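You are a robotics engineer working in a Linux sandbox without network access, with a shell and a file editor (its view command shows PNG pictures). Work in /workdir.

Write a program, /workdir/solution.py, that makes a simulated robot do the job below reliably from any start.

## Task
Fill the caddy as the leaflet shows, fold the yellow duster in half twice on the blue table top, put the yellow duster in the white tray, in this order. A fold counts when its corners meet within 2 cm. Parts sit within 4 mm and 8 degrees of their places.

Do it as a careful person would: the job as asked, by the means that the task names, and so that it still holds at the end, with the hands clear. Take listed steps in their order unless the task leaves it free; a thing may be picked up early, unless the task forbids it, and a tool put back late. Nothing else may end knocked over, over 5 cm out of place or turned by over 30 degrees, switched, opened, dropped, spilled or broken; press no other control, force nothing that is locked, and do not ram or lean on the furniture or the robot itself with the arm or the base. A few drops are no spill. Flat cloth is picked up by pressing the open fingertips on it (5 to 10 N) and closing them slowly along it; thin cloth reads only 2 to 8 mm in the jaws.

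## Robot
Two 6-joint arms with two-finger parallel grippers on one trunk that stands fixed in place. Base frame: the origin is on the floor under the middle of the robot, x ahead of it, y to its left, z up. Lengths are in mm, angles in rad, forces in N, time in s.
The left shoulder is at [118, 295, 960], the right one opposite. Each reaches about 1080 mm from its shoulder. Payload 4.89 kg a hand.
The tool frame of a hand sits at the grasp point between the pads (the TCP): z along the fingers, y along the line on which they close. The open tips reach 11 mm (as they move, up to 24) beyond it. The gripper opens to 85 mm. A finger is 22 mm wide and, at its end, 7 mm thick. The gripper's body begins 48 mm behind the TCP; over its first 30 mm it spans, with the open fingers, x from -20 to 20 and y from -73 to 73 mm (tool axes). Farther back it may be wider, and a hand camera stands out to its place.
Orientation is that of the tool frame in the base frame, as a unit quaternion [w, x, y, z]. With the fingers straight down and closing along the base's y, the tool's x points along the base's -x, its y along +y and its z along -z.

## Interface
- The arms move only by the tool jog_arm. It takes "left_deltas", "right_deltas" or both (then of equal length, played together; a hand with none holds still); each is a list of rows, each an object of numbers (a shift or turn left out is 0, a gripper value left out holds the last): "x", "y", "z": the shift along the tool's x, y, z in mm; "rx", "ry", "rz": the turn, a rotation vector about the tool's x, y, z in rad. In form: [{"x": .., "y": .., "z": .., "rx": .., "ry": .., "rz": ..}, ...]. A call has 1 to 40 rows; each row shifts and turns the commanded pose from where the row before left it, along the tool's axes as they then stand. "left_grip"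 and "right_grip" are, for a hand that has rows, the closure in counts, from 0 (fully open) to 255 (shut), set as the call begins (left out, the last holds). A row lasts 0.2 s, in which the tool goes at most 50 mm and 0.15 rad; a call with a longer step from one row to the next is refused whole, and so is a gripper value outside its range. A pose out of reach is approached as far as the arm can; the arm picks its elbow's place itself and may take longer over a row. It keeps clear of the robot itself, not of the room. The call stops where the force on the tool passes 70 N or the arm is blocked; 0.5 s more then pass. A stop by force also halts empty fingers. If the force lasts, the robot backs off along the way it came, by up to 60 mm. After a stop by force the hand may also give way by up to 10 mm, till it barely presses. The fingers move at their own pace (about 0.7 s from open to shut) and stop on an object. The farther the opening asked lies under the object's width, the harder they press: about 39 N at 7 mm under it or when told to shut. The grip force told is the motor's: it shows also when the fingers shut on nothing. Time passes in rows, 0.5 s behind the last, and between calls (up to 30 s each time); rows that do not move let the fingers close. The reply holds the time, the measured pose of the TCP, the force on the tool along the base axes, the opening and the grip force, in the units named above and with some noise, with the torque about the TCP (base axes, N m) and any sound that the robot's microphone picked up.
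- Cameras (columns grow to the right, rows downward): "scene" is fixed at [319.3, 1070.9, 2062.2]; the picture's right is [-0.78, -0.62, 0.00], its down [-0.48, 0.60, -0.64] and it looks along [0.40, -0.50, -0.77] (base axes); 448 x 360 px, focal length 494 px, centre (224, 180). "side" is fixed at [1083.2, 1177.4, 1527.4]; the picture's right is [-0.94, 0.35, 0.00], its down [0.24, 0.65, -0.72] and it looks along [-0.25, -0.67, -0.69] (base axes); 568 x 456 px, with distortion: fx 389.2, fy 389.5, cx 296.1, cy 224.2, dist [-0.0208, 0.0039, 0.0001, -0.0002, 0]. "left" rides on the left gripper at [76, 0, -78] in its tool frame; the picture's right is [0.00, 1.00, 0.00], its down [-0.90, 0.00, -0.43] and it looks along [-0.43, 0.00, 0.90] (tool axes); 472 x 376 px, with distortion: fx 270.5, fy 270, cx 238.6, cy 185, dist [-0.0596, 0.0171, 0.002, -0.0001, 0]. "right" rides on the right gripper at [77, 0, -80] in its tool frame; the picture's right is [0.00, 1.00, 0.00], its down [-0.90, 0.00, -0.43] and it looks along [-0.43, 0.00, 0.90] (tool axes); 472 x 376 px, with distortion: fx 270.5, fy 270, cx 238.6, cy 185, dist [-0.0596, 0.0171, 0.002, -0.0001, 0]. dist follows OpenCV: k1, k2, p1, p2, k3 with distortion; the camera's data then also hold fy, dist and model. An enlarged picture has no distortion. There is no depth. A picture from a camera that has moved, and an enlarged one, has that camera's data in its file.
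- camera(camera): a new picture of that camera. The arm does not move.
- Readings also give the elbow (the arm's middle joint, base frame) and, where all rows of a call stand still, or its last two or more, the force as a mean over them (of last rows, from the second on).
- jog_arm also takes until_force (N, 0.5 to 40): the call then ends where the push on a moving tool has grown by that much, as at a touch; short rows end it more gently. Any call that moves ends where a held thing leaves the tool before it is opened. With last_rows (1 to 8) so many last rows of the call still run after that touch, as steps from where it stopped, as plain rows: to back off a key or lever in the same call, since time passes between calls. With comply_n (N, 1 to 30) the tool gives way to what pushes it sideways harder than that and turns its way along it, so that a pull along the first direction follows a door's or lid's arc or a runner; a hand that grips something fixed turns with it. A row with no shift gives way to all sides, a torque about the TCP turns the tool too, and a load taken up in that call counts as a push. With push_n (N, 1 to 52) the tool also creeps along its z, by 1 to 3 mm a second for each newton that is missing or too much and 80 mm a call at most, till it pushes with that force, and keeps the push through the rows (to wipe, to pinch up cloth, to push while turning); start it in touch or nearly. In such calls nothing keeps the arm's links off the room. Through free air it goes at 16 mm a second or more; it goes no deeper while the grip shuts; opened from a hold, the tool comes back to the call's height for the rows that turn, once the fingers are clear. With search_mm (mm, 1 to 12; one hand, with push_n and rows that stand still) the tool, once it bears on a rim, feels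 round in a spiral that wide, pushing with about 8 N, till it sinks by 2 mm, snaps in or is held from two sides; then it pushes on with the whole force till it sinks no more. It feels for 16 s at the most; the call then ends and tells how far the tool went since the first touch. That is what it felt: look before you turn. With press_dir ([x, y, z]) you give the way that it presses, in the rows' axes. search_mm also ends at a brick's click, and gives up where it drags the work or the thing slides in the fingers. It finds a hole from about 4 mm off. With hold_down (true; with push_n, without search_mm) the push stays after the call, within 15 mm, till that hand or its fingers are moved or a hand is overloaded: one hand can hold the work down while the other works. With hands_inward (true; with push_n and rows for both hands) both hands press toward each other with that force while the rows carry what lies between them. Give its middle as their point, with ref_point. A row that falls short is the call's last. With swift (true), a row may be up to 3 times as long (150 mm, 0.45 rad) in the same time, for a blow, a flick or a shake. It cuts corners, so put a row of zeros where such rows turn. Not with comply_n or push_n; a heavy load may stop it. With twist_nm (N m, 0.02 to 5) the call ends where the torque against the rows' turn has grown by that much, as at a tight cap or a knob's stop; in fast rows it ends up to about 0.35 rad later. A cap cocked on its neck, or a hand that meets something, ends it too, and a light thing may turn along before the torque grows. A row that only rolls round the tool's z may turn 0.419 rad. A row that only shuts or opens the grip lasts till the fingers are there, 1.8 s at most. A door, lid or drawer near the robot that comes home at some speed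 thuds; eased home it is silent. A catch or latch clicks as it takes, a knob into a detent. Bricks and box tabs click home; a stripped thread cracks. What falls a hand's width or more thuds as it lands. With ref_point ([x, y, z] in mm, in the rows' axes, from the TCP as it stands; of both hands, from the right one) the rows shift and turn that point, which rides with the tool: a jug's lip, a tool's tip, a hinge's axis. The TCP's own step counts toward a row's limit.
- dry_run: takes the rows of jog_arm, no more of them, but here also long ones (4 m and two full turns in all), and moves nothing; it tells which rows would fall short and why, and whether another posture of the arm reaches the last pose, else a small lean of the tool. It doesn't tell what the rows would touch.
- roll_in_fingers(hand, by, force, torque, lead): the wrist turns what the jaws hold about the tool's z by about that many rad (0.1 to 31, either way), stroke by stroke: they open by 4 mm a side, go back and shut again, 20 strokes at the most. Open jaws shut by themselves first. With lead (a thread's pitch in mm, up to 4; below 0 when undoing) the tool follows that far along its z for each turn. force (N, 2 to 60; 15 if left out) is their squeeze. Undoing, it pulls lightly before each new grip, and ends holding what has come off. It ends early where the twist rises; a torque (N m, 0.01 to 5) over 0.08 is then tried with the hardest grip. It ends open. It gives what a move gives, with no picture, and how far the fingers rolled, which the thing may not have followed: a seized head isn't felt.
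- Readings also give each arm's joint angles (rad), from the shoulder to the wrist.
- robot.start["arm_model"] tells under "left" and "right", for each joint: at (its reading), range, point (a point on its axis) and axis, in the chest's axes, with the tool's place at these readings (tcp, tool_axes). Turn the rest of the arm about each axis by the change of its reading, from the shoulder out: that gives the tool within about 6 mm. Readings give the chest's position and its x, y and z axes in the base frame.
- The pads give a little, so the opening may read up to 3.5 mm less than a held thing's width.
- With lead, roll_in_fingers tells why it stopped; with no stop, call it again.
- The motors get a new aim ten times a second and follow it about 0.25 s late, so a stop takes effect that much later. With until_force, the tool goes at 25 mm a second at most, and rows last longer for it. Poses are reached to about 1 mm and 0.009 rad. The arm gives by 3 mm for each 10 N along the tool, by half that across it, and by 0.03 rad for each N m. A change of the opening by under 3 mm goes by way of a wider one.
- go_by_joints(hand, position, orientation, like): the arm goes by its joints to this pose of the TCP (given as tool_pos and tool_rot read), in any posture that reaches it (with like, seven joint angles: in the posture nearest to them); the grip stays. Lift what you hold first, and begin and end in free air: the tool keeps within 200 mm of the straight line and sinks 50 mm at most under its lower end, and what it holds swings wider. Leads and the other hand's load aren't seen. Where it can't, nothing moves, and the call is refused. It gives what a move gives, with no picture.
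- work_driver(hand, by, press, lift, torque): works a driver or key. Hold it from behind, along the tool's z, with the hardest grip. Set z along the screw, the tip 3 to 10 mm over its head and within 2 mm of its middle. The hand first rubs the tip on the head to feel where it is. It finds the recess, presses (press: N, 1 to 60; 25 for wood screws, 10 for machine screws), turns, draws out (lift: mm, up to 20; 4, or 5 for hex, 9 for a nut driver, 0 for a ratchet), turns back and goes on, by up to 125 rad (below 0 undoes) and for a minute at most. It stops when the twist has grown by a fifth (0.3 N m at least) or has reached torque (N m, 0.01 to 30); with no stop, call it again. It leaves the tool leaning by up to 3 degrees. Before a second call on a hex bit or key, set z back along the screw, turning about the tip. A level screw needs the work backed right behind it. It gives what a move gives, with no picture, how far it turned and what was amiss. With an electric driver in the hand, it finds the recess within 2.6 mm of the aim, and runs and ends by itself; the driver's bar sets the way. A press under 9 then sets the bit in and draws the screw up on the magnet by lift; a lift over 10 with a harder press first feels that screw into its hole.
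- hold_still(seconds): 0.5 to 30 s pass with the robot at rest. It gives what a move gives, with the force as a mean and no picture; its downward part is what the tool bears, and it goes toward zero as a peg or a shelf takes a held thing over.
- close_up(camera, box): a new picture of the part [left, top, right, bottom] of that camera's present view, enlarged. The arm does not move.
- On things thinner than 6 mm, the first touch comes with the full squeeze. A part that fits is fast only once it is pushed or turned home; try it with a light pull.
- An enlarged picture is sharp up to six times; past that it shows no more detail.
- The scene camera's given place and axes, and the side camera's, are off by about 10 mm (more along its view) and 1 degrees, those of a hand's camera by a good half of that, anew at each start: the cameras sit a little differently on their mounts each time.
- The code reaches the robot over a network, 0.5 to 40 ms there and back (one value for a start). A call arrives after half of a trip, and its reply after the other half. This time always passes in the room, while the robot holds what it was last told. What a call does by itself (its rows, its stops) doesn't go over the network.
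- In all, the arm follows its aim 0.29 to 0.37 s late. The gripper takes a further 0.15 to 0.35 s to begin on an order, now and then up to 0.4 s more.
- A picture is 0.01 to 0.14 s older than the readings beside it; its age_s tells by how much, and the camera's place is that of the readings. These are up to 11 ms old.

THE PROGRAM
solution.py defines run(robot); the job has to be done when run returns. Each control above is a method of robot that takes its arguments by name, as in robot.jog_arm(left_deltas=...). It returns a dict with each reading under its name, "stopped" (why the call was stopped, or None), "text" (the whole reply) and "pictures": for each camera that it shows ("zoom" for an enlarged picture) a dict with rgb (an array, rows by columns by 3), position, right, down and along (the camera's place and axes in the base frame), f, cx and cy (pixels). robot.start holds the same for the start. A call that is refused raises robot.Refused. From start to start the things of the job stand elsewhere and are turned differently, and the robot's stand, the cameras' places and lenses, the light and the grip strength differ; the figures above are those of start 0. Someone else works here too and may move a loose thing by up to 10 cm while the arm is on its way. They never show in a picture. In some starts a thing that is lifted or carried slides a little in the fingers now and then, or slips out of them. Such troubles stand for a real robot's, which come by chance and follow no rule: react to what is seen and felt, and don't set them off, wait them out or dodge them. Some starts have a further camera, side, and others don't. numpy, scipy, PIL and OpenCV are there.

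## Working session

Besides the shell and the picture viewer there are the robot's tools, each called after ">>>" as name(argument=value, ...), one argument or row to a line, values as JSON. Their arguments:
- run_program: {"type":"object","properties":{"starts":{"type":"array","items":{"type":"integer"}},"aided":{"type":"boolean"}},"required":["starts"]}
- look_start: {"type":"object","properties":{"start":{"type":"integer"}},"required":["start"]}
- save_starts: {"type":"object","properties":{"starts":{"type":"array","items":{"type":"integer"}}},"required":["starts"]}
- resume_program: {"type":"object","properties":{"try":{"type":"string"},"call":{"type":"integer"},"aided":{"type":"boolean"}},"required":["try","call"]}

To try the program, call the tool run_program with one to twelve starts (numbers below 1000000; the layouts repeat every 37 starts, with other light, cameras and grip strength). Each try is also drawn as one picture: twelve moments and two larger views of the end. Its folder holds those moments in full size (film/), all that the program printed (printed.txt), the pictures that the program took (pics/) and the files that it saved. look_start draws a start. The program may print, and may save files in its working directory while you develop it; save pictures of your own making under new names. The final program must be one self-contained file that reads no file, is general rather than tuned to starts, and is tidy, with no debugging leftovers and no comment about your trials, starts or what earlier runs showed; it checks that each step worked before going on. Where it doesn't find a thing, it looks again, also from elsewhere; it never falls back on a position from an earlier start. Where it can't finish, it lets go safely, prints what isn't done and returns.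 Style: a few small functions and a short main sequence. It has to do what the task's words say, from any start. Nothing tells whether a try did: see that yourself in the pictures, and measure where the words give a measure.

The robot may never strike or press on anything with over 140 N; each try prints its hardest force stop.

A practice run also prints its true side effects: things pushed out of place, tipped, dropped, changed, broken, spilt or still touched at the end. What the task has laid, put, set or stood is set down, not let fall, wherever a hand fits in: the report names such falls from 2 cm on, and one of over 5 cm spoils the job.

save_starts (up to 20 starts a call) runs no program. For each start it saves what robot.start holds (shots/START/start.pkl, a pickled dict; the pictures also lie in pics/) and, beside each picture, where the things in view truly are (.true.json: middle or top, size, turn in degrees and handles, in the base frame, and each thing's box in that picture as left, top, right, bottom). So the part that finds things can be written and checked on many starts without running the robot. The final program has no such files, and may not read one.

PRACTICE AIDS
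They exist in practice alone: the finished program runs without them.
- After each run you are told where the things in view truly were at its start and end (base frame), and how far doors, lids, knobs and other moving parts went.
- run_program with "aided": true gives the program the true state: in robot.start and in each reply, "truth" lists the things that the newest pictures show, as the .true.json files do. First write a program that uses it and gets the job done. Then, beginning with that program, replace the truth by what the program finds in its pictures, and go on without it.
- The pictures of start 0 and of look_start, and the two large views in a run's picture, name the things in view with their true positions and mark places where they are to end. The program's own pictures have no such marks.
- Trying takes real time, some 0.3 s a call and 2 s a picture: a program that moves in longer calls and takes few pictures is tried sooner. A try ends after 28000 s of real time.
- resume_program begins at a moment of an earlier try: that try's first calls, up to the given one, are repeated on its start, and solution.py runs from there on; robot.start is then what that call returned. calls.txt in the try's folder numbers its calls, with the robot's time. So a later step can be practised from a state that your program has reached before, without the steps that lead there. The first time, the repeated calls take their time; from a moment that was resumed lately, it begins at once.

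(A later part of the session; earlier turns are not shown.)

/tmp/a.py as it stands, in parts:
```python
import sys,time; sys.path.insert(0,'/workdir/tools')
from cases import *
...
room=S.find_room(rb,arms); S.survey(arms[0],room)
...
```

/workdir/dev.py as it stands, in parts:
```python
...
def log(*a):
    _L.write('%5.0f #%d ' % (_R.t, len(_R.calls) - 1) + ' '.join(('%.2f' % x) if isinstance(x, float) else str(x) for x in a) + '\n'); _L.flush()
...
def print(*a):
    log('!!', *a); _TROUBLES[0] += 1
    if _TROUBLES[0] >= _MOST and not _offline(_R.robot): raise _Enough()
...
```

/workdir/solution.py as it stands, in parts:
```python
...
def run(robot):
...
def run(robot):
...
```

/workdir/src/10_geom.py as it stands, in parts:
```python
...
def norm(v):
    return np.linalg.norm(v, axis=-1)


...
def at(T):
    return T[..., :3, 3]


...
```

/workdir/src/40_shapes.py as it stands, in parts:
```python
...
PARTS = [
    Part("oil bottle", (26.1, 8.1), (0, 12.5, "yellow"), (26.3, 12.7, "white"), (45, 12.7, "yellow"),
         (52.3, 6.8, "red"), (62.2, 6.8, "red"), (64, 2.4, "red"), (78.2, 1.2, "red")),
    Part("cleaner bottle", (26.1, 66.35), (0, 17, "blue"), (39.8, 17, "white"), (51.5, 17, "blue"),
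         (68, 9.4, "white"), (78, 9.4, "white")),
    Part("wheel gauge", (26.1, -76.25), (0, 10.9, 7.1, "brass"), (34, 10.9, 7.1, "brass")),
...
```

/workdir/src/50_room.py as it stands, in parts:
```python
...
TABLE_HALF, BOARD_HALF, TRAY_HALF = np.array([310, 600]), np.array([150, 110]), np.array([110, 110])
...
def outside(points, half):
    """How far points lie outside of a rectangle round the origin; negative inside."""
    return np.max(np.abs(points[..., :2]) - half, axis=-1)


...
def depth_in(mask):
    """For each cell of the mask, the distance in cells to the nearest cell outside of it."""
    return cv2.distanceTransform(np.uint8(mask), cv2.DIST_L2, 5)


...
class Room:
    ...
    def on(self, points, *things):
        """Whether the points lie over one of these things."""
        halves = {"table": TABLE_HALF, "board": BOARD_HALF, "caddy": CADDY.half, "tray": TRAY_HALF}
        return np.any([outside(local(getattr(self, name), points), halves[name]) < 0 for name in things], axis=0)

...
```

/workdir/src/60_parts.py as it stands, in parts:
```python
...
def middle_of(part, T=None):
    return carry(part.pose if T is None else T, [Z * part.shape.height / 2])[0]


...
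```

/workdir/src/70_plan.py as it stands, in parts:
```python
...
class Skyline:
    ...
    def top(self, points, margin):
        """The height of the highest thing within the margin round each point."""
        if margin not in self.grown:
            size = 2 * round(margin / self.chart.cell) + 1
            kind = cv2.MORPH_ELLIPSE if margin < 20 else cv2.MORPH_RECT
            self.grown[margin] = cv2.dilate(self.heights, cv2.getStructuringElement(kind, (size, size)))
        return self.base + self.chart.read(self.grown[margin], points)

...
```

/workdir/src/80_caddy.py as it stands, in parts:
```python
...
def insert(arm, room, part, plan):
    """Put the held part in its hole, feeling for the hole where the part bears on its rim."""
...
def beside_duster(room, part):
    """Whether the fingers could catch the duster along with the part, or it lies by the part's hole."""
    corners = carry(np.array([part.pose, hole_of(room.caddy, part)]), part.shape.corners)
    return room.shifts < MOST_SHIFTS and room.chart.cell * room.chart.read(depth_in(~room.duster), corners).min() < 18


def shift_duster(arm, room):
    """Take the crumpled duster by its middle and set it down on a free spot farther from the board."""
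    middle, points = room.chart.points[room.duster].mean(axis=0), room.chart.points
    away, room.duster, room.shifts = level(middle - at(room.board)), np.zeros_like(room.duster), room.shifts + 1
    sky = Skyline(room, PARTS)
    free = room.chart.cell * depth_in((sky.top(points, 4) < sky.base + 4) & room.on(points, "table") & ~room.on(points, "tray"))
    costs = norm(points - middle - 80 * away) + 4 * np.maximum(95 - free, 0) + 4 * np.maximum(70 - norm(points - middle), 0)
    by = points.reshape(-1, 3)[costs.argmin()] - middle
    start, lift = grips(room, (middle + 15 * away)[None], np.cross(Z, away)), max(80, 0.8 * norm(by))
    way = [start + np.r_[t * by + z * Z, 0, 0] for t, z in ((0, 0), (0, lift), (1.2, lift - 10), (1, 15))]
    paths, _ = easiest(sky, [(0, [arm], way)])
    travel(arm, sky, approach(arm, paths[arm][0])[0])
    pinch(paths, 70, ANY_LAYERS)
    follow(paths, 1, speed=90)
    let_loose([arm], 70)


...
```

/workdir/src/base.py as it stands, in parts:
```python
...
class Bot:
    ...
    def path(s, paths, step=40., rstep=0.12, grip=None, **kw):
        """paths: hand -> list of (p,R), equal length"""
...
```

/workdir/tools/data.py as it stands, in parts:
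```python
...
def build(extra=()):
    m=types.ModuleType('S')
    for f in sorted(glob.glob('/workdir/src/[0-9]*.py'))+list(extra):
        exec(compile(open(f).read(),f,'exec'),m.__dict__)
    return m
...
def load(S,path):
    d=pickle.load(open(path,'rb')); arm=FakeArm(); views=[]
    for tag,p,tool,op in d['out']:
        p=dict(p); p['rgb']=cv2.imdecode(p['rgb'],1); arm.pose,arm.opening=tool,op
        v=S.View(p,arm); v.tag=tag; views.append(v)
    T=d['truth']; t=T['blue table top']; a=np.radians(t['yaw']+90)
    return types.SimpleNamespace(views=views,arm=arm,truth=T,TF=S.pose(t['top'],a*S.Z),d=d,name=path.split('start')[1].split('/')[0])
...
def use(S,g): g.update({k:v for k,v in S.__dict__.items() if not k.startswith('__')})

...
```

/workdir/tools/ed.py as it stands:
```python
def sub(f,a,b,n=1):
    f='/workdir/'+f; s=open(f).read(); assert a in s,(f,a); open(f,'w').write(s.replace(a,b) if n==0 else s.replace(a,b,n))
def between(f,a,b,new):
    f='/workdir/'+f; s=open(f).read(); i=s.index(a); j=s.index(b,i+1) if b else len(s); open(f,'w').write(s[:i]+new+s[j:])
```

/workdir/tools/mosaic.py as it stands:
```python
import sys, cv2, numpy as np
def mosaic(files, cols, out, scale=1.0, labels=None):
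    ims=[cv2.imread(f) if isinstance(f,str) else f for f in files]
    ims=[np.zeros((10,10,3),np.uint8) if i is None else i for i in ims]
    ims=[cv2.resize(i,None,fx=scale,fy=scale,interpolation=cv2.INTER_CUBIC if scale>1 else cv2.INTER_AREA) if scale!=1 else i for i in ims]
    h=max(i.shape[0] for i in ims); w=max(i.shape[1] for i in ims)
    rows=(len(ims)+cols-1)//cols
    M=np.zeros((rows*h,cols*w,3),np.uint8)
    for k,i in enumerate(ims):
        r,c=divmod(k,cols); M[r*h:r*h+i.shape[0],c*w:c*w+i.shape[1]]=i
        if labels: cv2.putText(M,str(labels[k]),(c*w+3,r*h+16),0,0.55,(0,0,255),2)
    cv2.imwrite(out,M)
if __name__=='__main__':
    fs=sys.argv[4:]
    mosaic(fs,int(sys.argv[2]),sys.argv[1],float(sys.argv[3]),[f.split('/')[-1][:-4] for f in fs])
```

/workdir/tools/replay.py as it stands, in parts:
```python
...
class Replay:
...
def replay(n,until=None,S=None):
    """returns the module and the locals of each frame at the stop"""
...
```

```bash
cd /workdir; cat > /tmp/e.py <<'E'
import sys; sys.path.insert(0,'/workdir/tools')
from ed import *
f='src/80_caddy.py'
sub(f,'corners).min() < 18','corners).min() < 27')
sub(f,'''    free = room.chart.cell * depth_in((sky.top(points, 4) < sky.base + 4) & room.on(points, "table") & ~room.on(points, "tray"))
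    costs = norm(points - middle - 80 * away) + 4 * np.maximum(95 - free, 0) + 4 * np.maximum(70 - norm(points - middle), 0)
''','''    bare = (sky.top(points, 4) < sky.base + 4) & (outside(room.chart.own, TABLE_HALF) < -25) & ~room.on(points, "tray")
    cramped = np.maximum(100 - room.chart.cell * depth_in(bare), 0) + np.maximum(70 - norm(points - middle), 0)
    costs = norm(points - middle - 80 * away) + 8 * cramped
''')
E
python3 /tmp/e.py; grep -n "duster\|inspect\|seated\|!!" runs/051_start267/log.txt | head -24 | cut -c1-140; (timeout 200 python3 /tmp/a.py 270; timeout 200 python3 /tmp/a.py 291) > /tmp/o1 2>&1 & (timeout 200 python3 /tmp/a.py 267; timeout 200 python3 /tmp/a.py 262) > /tmp/o2 2>&1; wait; cat /tmp/o1 /tmp/o2 | cut -c1-260
```

```text
3:   86 #58 inspect oil bottle 2 ok/0(0)
4:  120 #80 seated True ok/0(0)
5:  127 #86 inspect cleaner bottle 2 ok/0(0)
6:  164 #112 seated True ok/1(0)
7:  173 #118 inspect wheel gauge 2 ok/180(0)
8:  210 #145 seated True ok/1(0)
9:  217 #151 inspect graphite tube 2 ok/0(0)
10:  255 #177 seated True ok/0(0)
11:  263 #183 inspect grease pot 2 ok/0(0)
13:  303 #211 seated True ok/0(0)
14:  311 #217 inspect wheel brush 2 ok/0(0)
24:  392 #259 !! the wheel brush does not go into its hole
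28:  453 #291 inspect wheel brush 2 ok/0(0)
31:  489 #311 inspect wheel brush 2 ok/0(0)
34:  523 #334 inspect wheel brush 2 ok/0(0)
37:  558 #357 inspect wheel brush 2 ok/0(0)
40:  589 #377 inspect wheel brush 2 ok/0(0)
43:  621 #398 inspect wheel brush 2 ok/1(0)
46:  654 #419 inspect wheel brush 2 ok/0(0)
49:  688 #442 inspect wheel brush 2 ok/0(0)
52:  718 #461 inspect wheel brush 2 ok/0(0)
55:  750 #482 inspect abrasive block 2 ok/160(20)
61:  814 #519 seated False [ -0.5  -0.1 -10.1]/1(11)
62:  820 #525 inspect abrasive block 2 ok/169(11)
270 ['oilbo 86', 'clebo 7', 'whega 344', 'gratu 268', 'grepo 151', 'whebr 220', 'abrbl 264'] [np.False_, np.True_, np.False_, np.False_, np.False_, np.False_, np.False_]
 way  [[-161.0, -84.0, 0.0], [-161.0, -84.0, 80.0], [-104.0, -145.0, 70.0], [-114.0, -135.0, 15.0]] tray [-101. -364.   22.] True
 way  [[-111.0, -136.0, 0.0], [-111.0, -136.0, 80.0], [-35.0, -173.0, 70.0], [-48.0, -167.0, 15.0]] tray [-101. -364.   22.] True
291 ['oilbo 152', 'clebo 290', 'whega 300', 'gratu 230', 'grepo 6', 'whebr 72', 'abrbl 146'] [np.False_, np.False_, np.False_, np.False_, np.True_, np.False_, np.False_]
 way  [[-169.0, -77.0, 0.0], [-169.0, -77.0, 80.0], [-70.0, -142.0, 70.0], [-86.0, -131.0, 15.0]] tray [-128. -348.   22.] True
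 way  [[-81.0, -129.0, 0.0], [-81.0, -129.0, 80.0], [-11.0, -179.0, 70.0], [-23.0, -171.0, 15.0]] tray [-128. -348.   22.] True
267 ['oilbo 123', 'clebo 305', 'whega 57', 'gratu 246', 'grepo 17', 'whebr 185', 'abrbl 209'] [np.False_, np.False_, np.False_, np.False_, np.True_, np.False_, np.False_]
 way  [[-170.0, -80.0, 0.0], [-170.0, -80.0, 80.0], [-185.0, -175.0, 70.0], [-182.0, -159.0, 15.0]] tray [ -59. -411.   22.] True
 way  [[-182.0, -160.0, 0.0], [-182.0, -160.0, 80.0], [-202.0, -240.0, 70.0], [-198.0, -227.0, 15.0]] tray [ -59. -411.   22.] True
262 ['oilbo 51', 'clebo 82', 'whega 182', 'gratu 247', 'grepo 181', 'whebr 229', 'abrbl 224'] [np.False_, np.False_, np.False_, np.False_, np.False_, np.False_, np.False_]
 way  [[-169.0, -75.0, 0.0], [-169.0, -75.0, 80.0], [-204.0, -152.0, 70.0], [-198.0, -139.0, 15.0]] tray [ -72. -329.   22.] True
 way  [[-198.0, -139.0, 0.0], [-198.0, -139.0, 80.0], [-132.0, -86.0, 70.0], [-143.0, -95.0, 15.0]] tray [ -72. -329.   22.] True
```

```bash
cd /workdir; cat > /tmp/e.py <<'E'
import sys; sys.path.insert(0,'/workdir/tools')
from ed import *
f='src/80_caddy.py'
sub(f,'TABLE_HALF) < -25)','TABLE_HALF) < -35)')
sub(f,'np.maximum(100 - room','np.maximum(80 - room')
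sub(f,'+ 8 * cramped','+ 5 * cramped')
E
python3 /tmp/e.py; (timeout 200 python3 /tmp/a.py 270) > /tmp/o1 2>&1 & (timeout 200 python3 /tmp/a.py 291) > /tmp/o2 2>&1; wait; cat /tmp/o1 /tmp/o2 | cut -c1-260; cat mk.sh; cat dev.py | head -80
```

```text
270 ['oilbo 86', 'clebo 7', 'whega 344', 'gratu 268', 'grepo 151', 'whebr 220', 'abrbl 264'] [np.False_, np.True_, np.False_, np.False_, np.False_, np.False_, np.False_]
 way  [[-161.0, -84.0, 0.0], [-161.0, -84.0, 80.0], [-181.0, -169.0, 70.0], [-178.0, -155.0, 15.0]] tray [-101. -364.   22.] True
 way  [[-178.0, -156.0, 0.0], [-178.0, -156.0, 80.0], [-92.0, -159.0, 70.0], [-106.0, -159.0, 15.0]] tray [-101. -364.   22.] True
291 ['oilbo 152', 'clebo 290', 'whega 300', 'gratu 230', 'grepo 6', 'whebr 72', 'abrbl 146'] [np.False_, np.False_, np.False_, np.False_, np.True_, np.False_, np.False_]
 way  [[-169.0, -77.0, 0.0], [-169.0, -77.0, 80.0], [-204.0, -151.0, 70.0], [-198.0, -139.0, 15.0]] tray [-128. -348.   22.] True
 way  [[-198.0, -137.0, 0.0], [-198.0, -137.0, 80.0], [-113.0, -129.0, 70.0], [-127.0, -131.0, 15.0]] tray [-128. -348.   22.] True
#!/bin/bash
cd /workdir; cat "$@" > solution.py; python3 -m py_compile solution.py


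# ======== development harness (not part of the final program)
import pickle, time, traceback, builtins, functools
_run = run
np.set_printoptions(suppress=True, precision=1, linewidth=200)
def _offline(r): return type(r).__name__ == 'Replay'
class _Rec:
    def __init__(s, robot):
        s.robot, s.Refused, s.start, s.calls, s.truth, s.t = robot, robot.Refused, robot.start, [], {}, 0
        s.f = open('rec.pkl', 'wb') if not _offline(robot) else None
        s.keep('start', {}, robot.start)
    def keep(s, name, k, r):
        s.calls.append(name); s.t = r.get('time_s', s.t)
        for t in r.get('truth') or []:
            o = s.truth.get(t['name']); c = lambda t: np.array(t.get('centre', t.get('top')), float)
            if o and norm(c(t) - c(o)) > 4 and t['name'] != _HELD[0] and _L and 'duster' not in t['name']: log('  moved', t['name'], c(t) - c(o), t.get('tilt'))
            s.truth[t['name']] = t
        if r.get('stopped') and 'as much as was asked' not in r['stopped'] and _L: log('  stop:', r['stopped'][:110])
        if s.f:
            r = dict(r, text=r.get('text', '')[:300] if r.get('stopped') or k.get('search_mm') else ''); r['truth'] = [{q: t.get(q) for q in ('name', 'centre', 'top', 'yaw', 'tilt', 'own_corners', 'lies_open', 'top_z') if q in t} for t in r.get('truth') or []]; k = {q: (len(v) if q.endswith('deltas') else v) for q, v in k.items()}; r['pictures'] = {n: dict(p, rgb=None) for n, p in (r.get('pictures') or {}).items()}
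            pickle.dump((name, k, r), s.f); s.f.flush()
    def __getattr__(s, name):
        def call(**k):
            try: r = getattr(s.robot, name)(**k)
            except s.Refused as e:
                s.keep(name, k, {'refused': str(e)}); raise
            s.keep(name, k, r); return r
        return call
_R = None; _L = None; _HELD = [None]
def log(*a):
    _L.write('%5.0f #%d ' % (_R.t, len(_R.calls) - 1) + ' '.join(('%.2f' % x) if isinstance(x, float) else str(x) for x in a) + '\n'); _L.flush()
_TROUBLES = [0]
class _Enough(BaseException): pass
def print(*a):
    log('!!', *a); _TROUBLES[0] += 1
    if _TROUBLES[0] >= _MOST and not _offline(_R.robot): raise _Enough()
_MOST = 4
def _err(part, T=None):
    T = part.pose if T is None else T; t = _R.truth.get(part.name)
    if T is None or not t: return '-'
    c = carry(T, [[0, 0, part.shape.height / 2]])[0]; tilt = np.degrees(np.arccos(np.clip(T[2, 2], -1, 1)))
    return '%s/%.0f(%d)' % (c - t['centre'] if norm(c - t['centre']) > 1.8 else 'ok', tilt, t['tilt'])
def _after(name, f):
    g = globals()[name]
    @functools.wraps(g)
    def h(*a, **k):
        r = g(*a, **k); f(r, *a, **k); return r
    globals()[name] = h
_after('explore', lambda r, arm, t: log('room', at(r.table), np.degrees(bearing(axis(r.table, 0))), 'caddy', at(r.caddy) - _R.truth.get('track care caddy', {}).get('centre', 0), 'mount', at(arm.mount_error)))
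_after('survey', lambda r, *a, **k: log('survey', *[p.name.replace('wheel ', '')[:4] + ':' + _err(p) for p in PARTS if not p.placed and (p.pose is None or not _R.truth.get(p.name) or norm(middle_of(p) - _R.truth[p.name]['centre']) > 4)]))
_after('inspect', lambda r, arm, room, p: log('inspect', p.name, len(r), _err(p)))
_after('plan_transfer', lambda r, *a: (not r or r.cost > 4) and log('plan', *([r.cost, 'tilts', int(np.degrees(np.arccos(min(1, -(r.start @ r.hold)[2, 2])))), int(np.degrees(np.arccos(min(1, -(r.goal @ r.hold)[2, 2])))), 'open', r.pick_opening, r.place_opening] if r else [None])))
_after('pick', lambda r, arm, room, p, *a: _HELD.__setitem__(0, p.name))
_c = [None]
def _tc(r, room, views, *a):
    if not r and len(views) > 2 or (_c[0] is not None and room.caddy is not _c[0]): log('caddy', r, len(views), at(room.caddy) - _R.truth.get('track care caddy', {}).get('centre', 0))
    _c[0] = room.caddy
_after('track_caddy', _tc)
_after('lower', lambda r, arm, t: at(arm.pose)[2] - at(t)[2] > 3 and log('lowered', at(arm.pose)[2] - at(t)[2]))
_after('seen_hold', lambda r, arm, p, hold: (r is not hold or not _err(p, arm.pose @ np.linalg.inv(r)).startswith('ok')) and log('hold', step_between(r, hold) * [1, 1, 1, 57, 57, 57] if r is not hold else 'kept', 'true', _err(p, arm.pose @ np.linalg.inv(r))))
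_after('seen_seated', lambda r, arm, room, p: log('seated', r, _err(p)))
_after('put_aside', lambda r, arm, room, p, *a: log('aside', p.name, r))
def run(robot):
    global _R, _L
    _L = open('log.txt' if not _offline(robot) else '/tmp/replay_log.txt', 'w'); _R = _Rec(robot)
    try: _run(_R)
    except _Enough: pass
    except Exception:
        log(traceback.format_exc()[-900:])
        if _offline(robot): raise
    log('end, cpu', time.process_time()); _L.close(); _R.f and _R.f.close()
```

```bash
cd /workdir; cat > /tmp/b.py <<'E'
import sys,pickle,re; import numpy as np
np.set_printoptions(suppress=True,precision=0,linewidth=200)
def recs(d):
    R=[]; f=open(d+'/rec.pkl','rb')
    while True:
        try: R.append(pickle.load(f))
        except EOFError: return R
for s in (272,259,292,275,285,262,291):
    d=f'runs/051_start{s}'; R=recs(d)
    ks=[int(l.split('#')[1].split()[0]) for l in open(d+'/log.txt') if 'SPREAD' in l]
    for k in (ks[0],ks[-1]):
        t=None
        for n,kw,r in R[:k+1]:
            for q in r.get('truth') or []:
                if 'duster' in q['name']: t=q
        C=np.array(t['own_corners'],float); c=np.array(t['centre'],float)
        m=C.mean(0); u=(m-c)*[1,1,0]; u/=np.linalg.norm(u); v=np.cross([0,0,1],u)
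        o=np.argsort(C[:,2]) if k==ks[0] else o
        print(s,k,' '.join(str(np.array([(p-m)@u,(p-m)@v,p[2]-C[:,2].min()]).round().astype(int)) for p in C[o]), 'z0',C[:,2].min())
E
python3 /tmp/b.py
```

```text
272 572 [-7  2  0] [ 1 -3  2] [ 2 -1  4] [3 1 5] z0 743.0
272 595 [-2  2  0] [ 4 -3  5] [ 1 -6  5] [-3  7  4] z0 749.0
259 596 [-4  4  0] [2 0 1] [ 2 -4  4] [0 0 5] z0 741.0
259 646 [-1  0  0] [ 3 -2  1] [ 2 -5  6] [-5  7  4] z0 745.0
292 576 [-3  5  0] [3 1 3] [-1 -3  8] [ 1 -3 11] z0 741.0
292 600 [-1 -1  0] [ 4 -4  5] [ 1 -7 11] [-3 11 10] z0 745.0
275 535 [-1  5  0] [ -5 -12   0] [3 5 1] [2 2 1] z0 741.0
275 585 [1 7 4] [ 2 -2  0] [4 5 5] [ -6 -10   2] z0 745.0
285 800 [-7 12  0] [ 0 -4  6] [  3 -10   6] [ 4  2 15] z0 741.0
285 824 [-3  7  0] [-1 -7  7] [ 4 -8  7] [ 0  8 13] z0 747.0
262 513 [2 4 0] [-6  2  0] [ 2 -3  6] [ 2 -3  8] z0 741.0
262 537 [5 0 2] [-3 -1  0] [ 2 -4 11] [-4  5  6] z0 748.0
291 677 [-1 -5  0] [1 6 1] [ 1 -1  2] [ 0  1 17] z0 741.0
291 701 [ 0 -2  0] [2 9 1] [3 2 1] [-5 -8 15] z0 745.0
```

```bash
cd /workdir; cat tools/replay.py | head -50; ./mk.sh src/[0-9]*.py; cat > /tmp/c.py <<'E'
import sys,time; sys.path.insert(0,'/workdir/tools')
from cases import *
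from data import *
S=build(); S.MISHAPS=(S.Trouble,)
d='/workdir/runs/051_start'+sys.argv[1]
rb=Replay(d)
for n in ('pick','insert','seen_seated','shift_duster','survey'):
    def w(g,n=n):
        def h(*a,**k):
            r=g(*a,**k); print(n,r,flush=True); return r
        return h
    setattr(S,n,w(getattr(S,n)))
S.run(rb)
E
timeout 75 python3 /tmp/c.py 262 > /tmp/o1 2>&1 & timeout 75 python3 /tmp/c.py 272 > /tmp/o2 2>&1; wait; tail -22 /tmp/o1 | cut -c1-200; echo; tail -22 /tmp/o2 | cut -c1-200; python3 -m pyflakes solution.py
```

```text
"""replay(dir, hook): run the current sources offline on a try's recorded replies."""
import sys; sys.path.insert(0,'/workdir/tools')
from data import *
class Stop(BaseException): pass
def records(d):
    f=open(d+'/rec.pkl','rb'); out=[]
    while True:
        try: out.append(pickle.load(f))
        except Exception: break
    files=sorted((x for x in glob.glob(d+'/pics/*.png') if '/000_' not in x),key=lambda x:int(x.split('/')[-1].split('_')[0]))
    slots=[p for n,k,r in out[1:] for p in r.get('pictures',{}).values()]
    for p,x in zip(slots[::-1],files[::-1]): p['file']=x
    for n,p in out[0][2]['pictures'].items(): p['file']=d+f'/pics/000_{n}.png'
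    return out
def decode(r):
    r=dict(r); r['pictures']={n:dict(p,rgb=cv2.imread(p['file'])[:,:,::-1].copy()) for n,p in r['pictures'].items()}; return r
class Replay:
    replay=True
    class Refused(Exception): pass
    def __init__(s,d,until=None): s.recs=records(d); s.start=decode(s.recs[0][2]); s.k=0; s.until=until
    def __getattr__(s,name):
        def call(**k):
            s.k+=1
            if s.k>=len(s.recs) or (s.until and s.k>s.until): raise Stop()
            n,_,r=s.recs[s.k]
            if n!=name: print('diverged at',s.k,n,name); raise Stop()
            if 'refused' in r: raise s.Refused(r['refused'])
            return decode(r)
        return call
def trydir(n):
    return sorted(glob.glob(f'/workdir/runs/*_start{n}'))[-1] if isinstance(n,int) else n
def replay(n,until=None,S=None):
    """returns the module and the locals of each frame at the stop"""
    d=trydir(n); S=S or build(['/workdir/dev.py']); fr={}
    try: S.run(Replay(d,until))
    except BaseException as e:
        if not isinstance(e,Stop): import traceback; traceback.print_exc()
        tb=e.__traceback__
        while tb: fr[tb.tb_frame.f_code.co_name]=types.SimpleNamespace(**tb.tb_frame.f_locals); tb=tb.tb_next
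    return S,fr
  File "/workdir/src/80_caddy.py", line 206, in fill_caddy
    return [f"the {part.name} is not in the caddy" for part in PARTS if not fill_hole(arm, room, part)]
                                                                            ~~~~~~~~~^^^^^^^^^^^^^^^^^
  File "/workdir/src/80_caddy.py", line 195, in fill_hole
    recover(arm, room, part, misses)
    ~~~~~~~^^^^^^^^^^^^^^^^^^^^^^^^^
  File "/workdir/src/80_caddy.py", line 177, in recover
    let_go(arm, room)
    ~~~~~~^^^^^^^^^^^
  File "/workdir/src/80_caddy.py", line 146, in let_go
    arm.grip(arm.opening + 10)
    ~~~~~~~~^^^^^^^^^^^^^^^^^^
  File "/workdir/src/20_arm.py", line 125, in grip
    jog({self: [np.zeros(6)] * options.pop("rows", 1)}, opening=opening, **options)
    ~~~^^^^^^^^^^^^^^^^^^^^^^^^^^^^^^^^^^^^^^^^^^^^^^^^^^^^^^^^^^^^^^^^^^^^^^^^^^^^
  File "/workdir/src/20_arm.py", line 140, in jog
    first.readings.update(first.robot.jog_arm(**as_deltas(rows, start), **(grips if start == 0 else {}), **options))
                          ~~~~~~~~~~~~~~~~~~~^^^^^^^^^^^^^^^^^^^^^^^^^^^^^^^^^^^^^^^^^^^^^^^^^^^^^^^^^^^^^^^^^^^^^^
  File "/workdir/tools/replay.py", line 26, in call
    if n!=name: print('diverged at',s.k,n,name); raise Stop()
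                                                 ^^^^^^^^^^^^
replay.Stop

insert None
seen_seated True
pick None
insert None
seen_seated True
pick None
insert None
seen_seated True
pick None
a move stopped in row 9 (left hand): the held thing left the tool; the commanded pose is now the measured one
survey None
pick None
a move stopped in row 8 (left hand): the held thing left the tool; the commanded pose is now the measured one
survey None
pick None
insert None
seen_seated True
the grease pot was not found
survey None
the grease pot was not found
shift_duster None
survey None
python3.13: No module named pyflakes
```

```bash
cd /workdir; head -24 /tmp/o1 | cut -c1-200; grep -n "inspect\|plan\|seated" runs/051_start262/log.txt | head -8;  head -c 600 runs/051_start262/calls.txt; cat runs/051_start262/printed.txt | head
```

```text
survey None
pick None
insert None
seen_seated True
pick None
insert None
seen_seated True
pick None
insert None
seen_seated True
pick None
insert None
seen_seated True
pick None
insert None
seen_seated True
pick None
insert None
seen_seated True
a move fell short
diverged at 256 hold_still jog_arm
Traceback (most recent call last):
  File "/workdir/src/80_caddy.py", line 189, in fill_hole
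    advance(arm, room, part)
3:   89 #58 inspect oil bottle 2 ok/90(90)
4:   89 #58 plan 6.08 tilts 30 59 open 41.40 41.40
5:  134 #86 seated True ok/0(0)
6:  142 #92 inspect cleaner bottle 2 ok/0(0)
7:  178 #117 seated True ok/0(0)
8:  186 #123 inspect wheel gauge 2 ok/180(0)
11:  229 #152 seated True ok/0(0)
12:  236 #158 inspect graphite tube 2 ok/0(0)
1 3.1 s jog_arm
2 6.5 s jog_arm
3 7.5 s hold_still
4 7.6 s camera
5 9.7 s jog_arm
6 10.7 s hold_still
7 10.8 s camera
8 12.8 s jog_arm
9 13.9 s hold_still
10 13.9 s camera
11 16.0 s jog_arm
12 17.0 s hold_still
13 17.1 s camera
14 28.7 s jog_arm
15 29.8 s hold_still
16 29.8 s close_up
17 32.7 s jog_arm
18 33.7 s hold_still
19 33.8 s close_up
20 36.6 s jog_arm
21 37.7 s hold_still
22 37.7 s close_up
23 40.6 s jog_arm
24 41.6 s hold_still
25 41.7 s close_up
26 43.5 s jog_arm
27 44.5 s hold_still
28 44.6 s camera
29 47.5 s jog_arm
30 48.5 s hold_still
31 48.6 s camera
32 55.1 s jog_arm
33 56.2 s 
```

```bash
cd /workdir; sed -n 12,34p runs/051_start262/log.txt | cut -c1-150; sed -n 250,258p runs/051_start262/calls.txt; cat > /tmp/c.py <<'E'
import sys,time; sys.path.insert(0,'/workdir/tools')
from cases import *
from data import *
S,fr=replay('/workdir/runs/051_start262',until=255,S=build())
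use(S,globals()); np.set_printoptions(suppress=True,precision=1)
print(list(fr)); 
for p in PARTS: print(p.name,p.placed,None if p.pose is None else middle_of(p),len(p.leads))
print(at(fr['run'].room.caddy))
E
timeout 100 python3 /tmp/c.py | tail -12
```

```text
  236 #158 inspect graphite tube 2 ok/0(0)
  276 #186 seated True ok/0(0)
  283 #192 inspect grease pot 2 ok/0(0)
  321 #220 seated True ok/1(0)
  328 #226 inspect wheel brush 2 ok/0(0)
  354 #245 lowered 12.42
  372 #246   moved cleaner bottle [-3. -3.  0.] 0
  372 #246   moved oil bottle [-4. -3.  0.] 0
  372 #246   moved wheel gauge [-4. -2.  0.] 0
  383 #254 caddy True 2 [ 0.4  0.9 11.7]
  383 #254 seated False [7.7 2.1 1. ]/1(0)
  390 #260 inspect wheel brush 2 ok/0(0)
  398 #266 inspect abrasive block 2 ok/0(0)
  436 #294 seated True ok/1(0)
  436 #294 CADDY DONE [] grease po:[1.  2.6 0.5]/0(0) wheel bru:[0.5 2.1 0.7]/0(0)
  444 #301 SEE 0.24 [168. 215.] [128 143 196 243] cuts [24  2  1 55] rag 54  [-116,-30,0 -71,-97,22 -240,-59,0 -227,34,0] 
  444 #302  way lay_as_triangle lr [-226,21 -77,-92] [19,119 -267,-167] lean [[0, 0], [0, 0]]
  460 #308  w 2.8/33 2.0/33
  470 #311  span 404
  494 #322 SEE 0.48 [235. 436.] [436 235 436 235] cuts [  3   8 147 155] rag 155 TRI [-277,119,0 -251,-190,22 -258,128,4 40,115,0] 
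  494 #323  way lay_as_sheet lr [-273,91 -246,-180] [55,106 55,-154] lean [[0, 0], [0, 16]]
  512 #330  w 2.3/34 2.3/33
  518 #333  span 232
250 379.0 s hold_still
251 379.1 s close_up
252 381.9 s jog_arm
253 383.0 s hold_still
254 383.0 s close_up
255 384.9 s jog_arm
256 386.0 s hold_still
257 386.0 s close_up
258 388.8 s jog_arm
a move fell short
['replay', 'run', 'fill_caddy', 'fill_hole', 'recover', 'let_go', 'grip', 'jog', 'call']
oil bottle True [871.6 426.7 796.8] 1
cleaner bottle True [872.2 485.  796.7] 1
wheel gauge True [870.6 342.4 774.7] 1
graphite tube True [871.1 384.6 802.7] 1
grease pot True [819.  485.6 774.5] 1
wheel brush True [817.5 355.1 775.7] 1
abrasive block False [640.2 429.  766.3] 1
[845.4 418.9 771.7]
```

```bash
cd /workdir; ./mk.sh src/[0-9]*.py; mkdir -p old/v052; cp src/[0-9]*.py solution.py old/v052/; wc -l solution.py
```

```text
1933 solution.py
```

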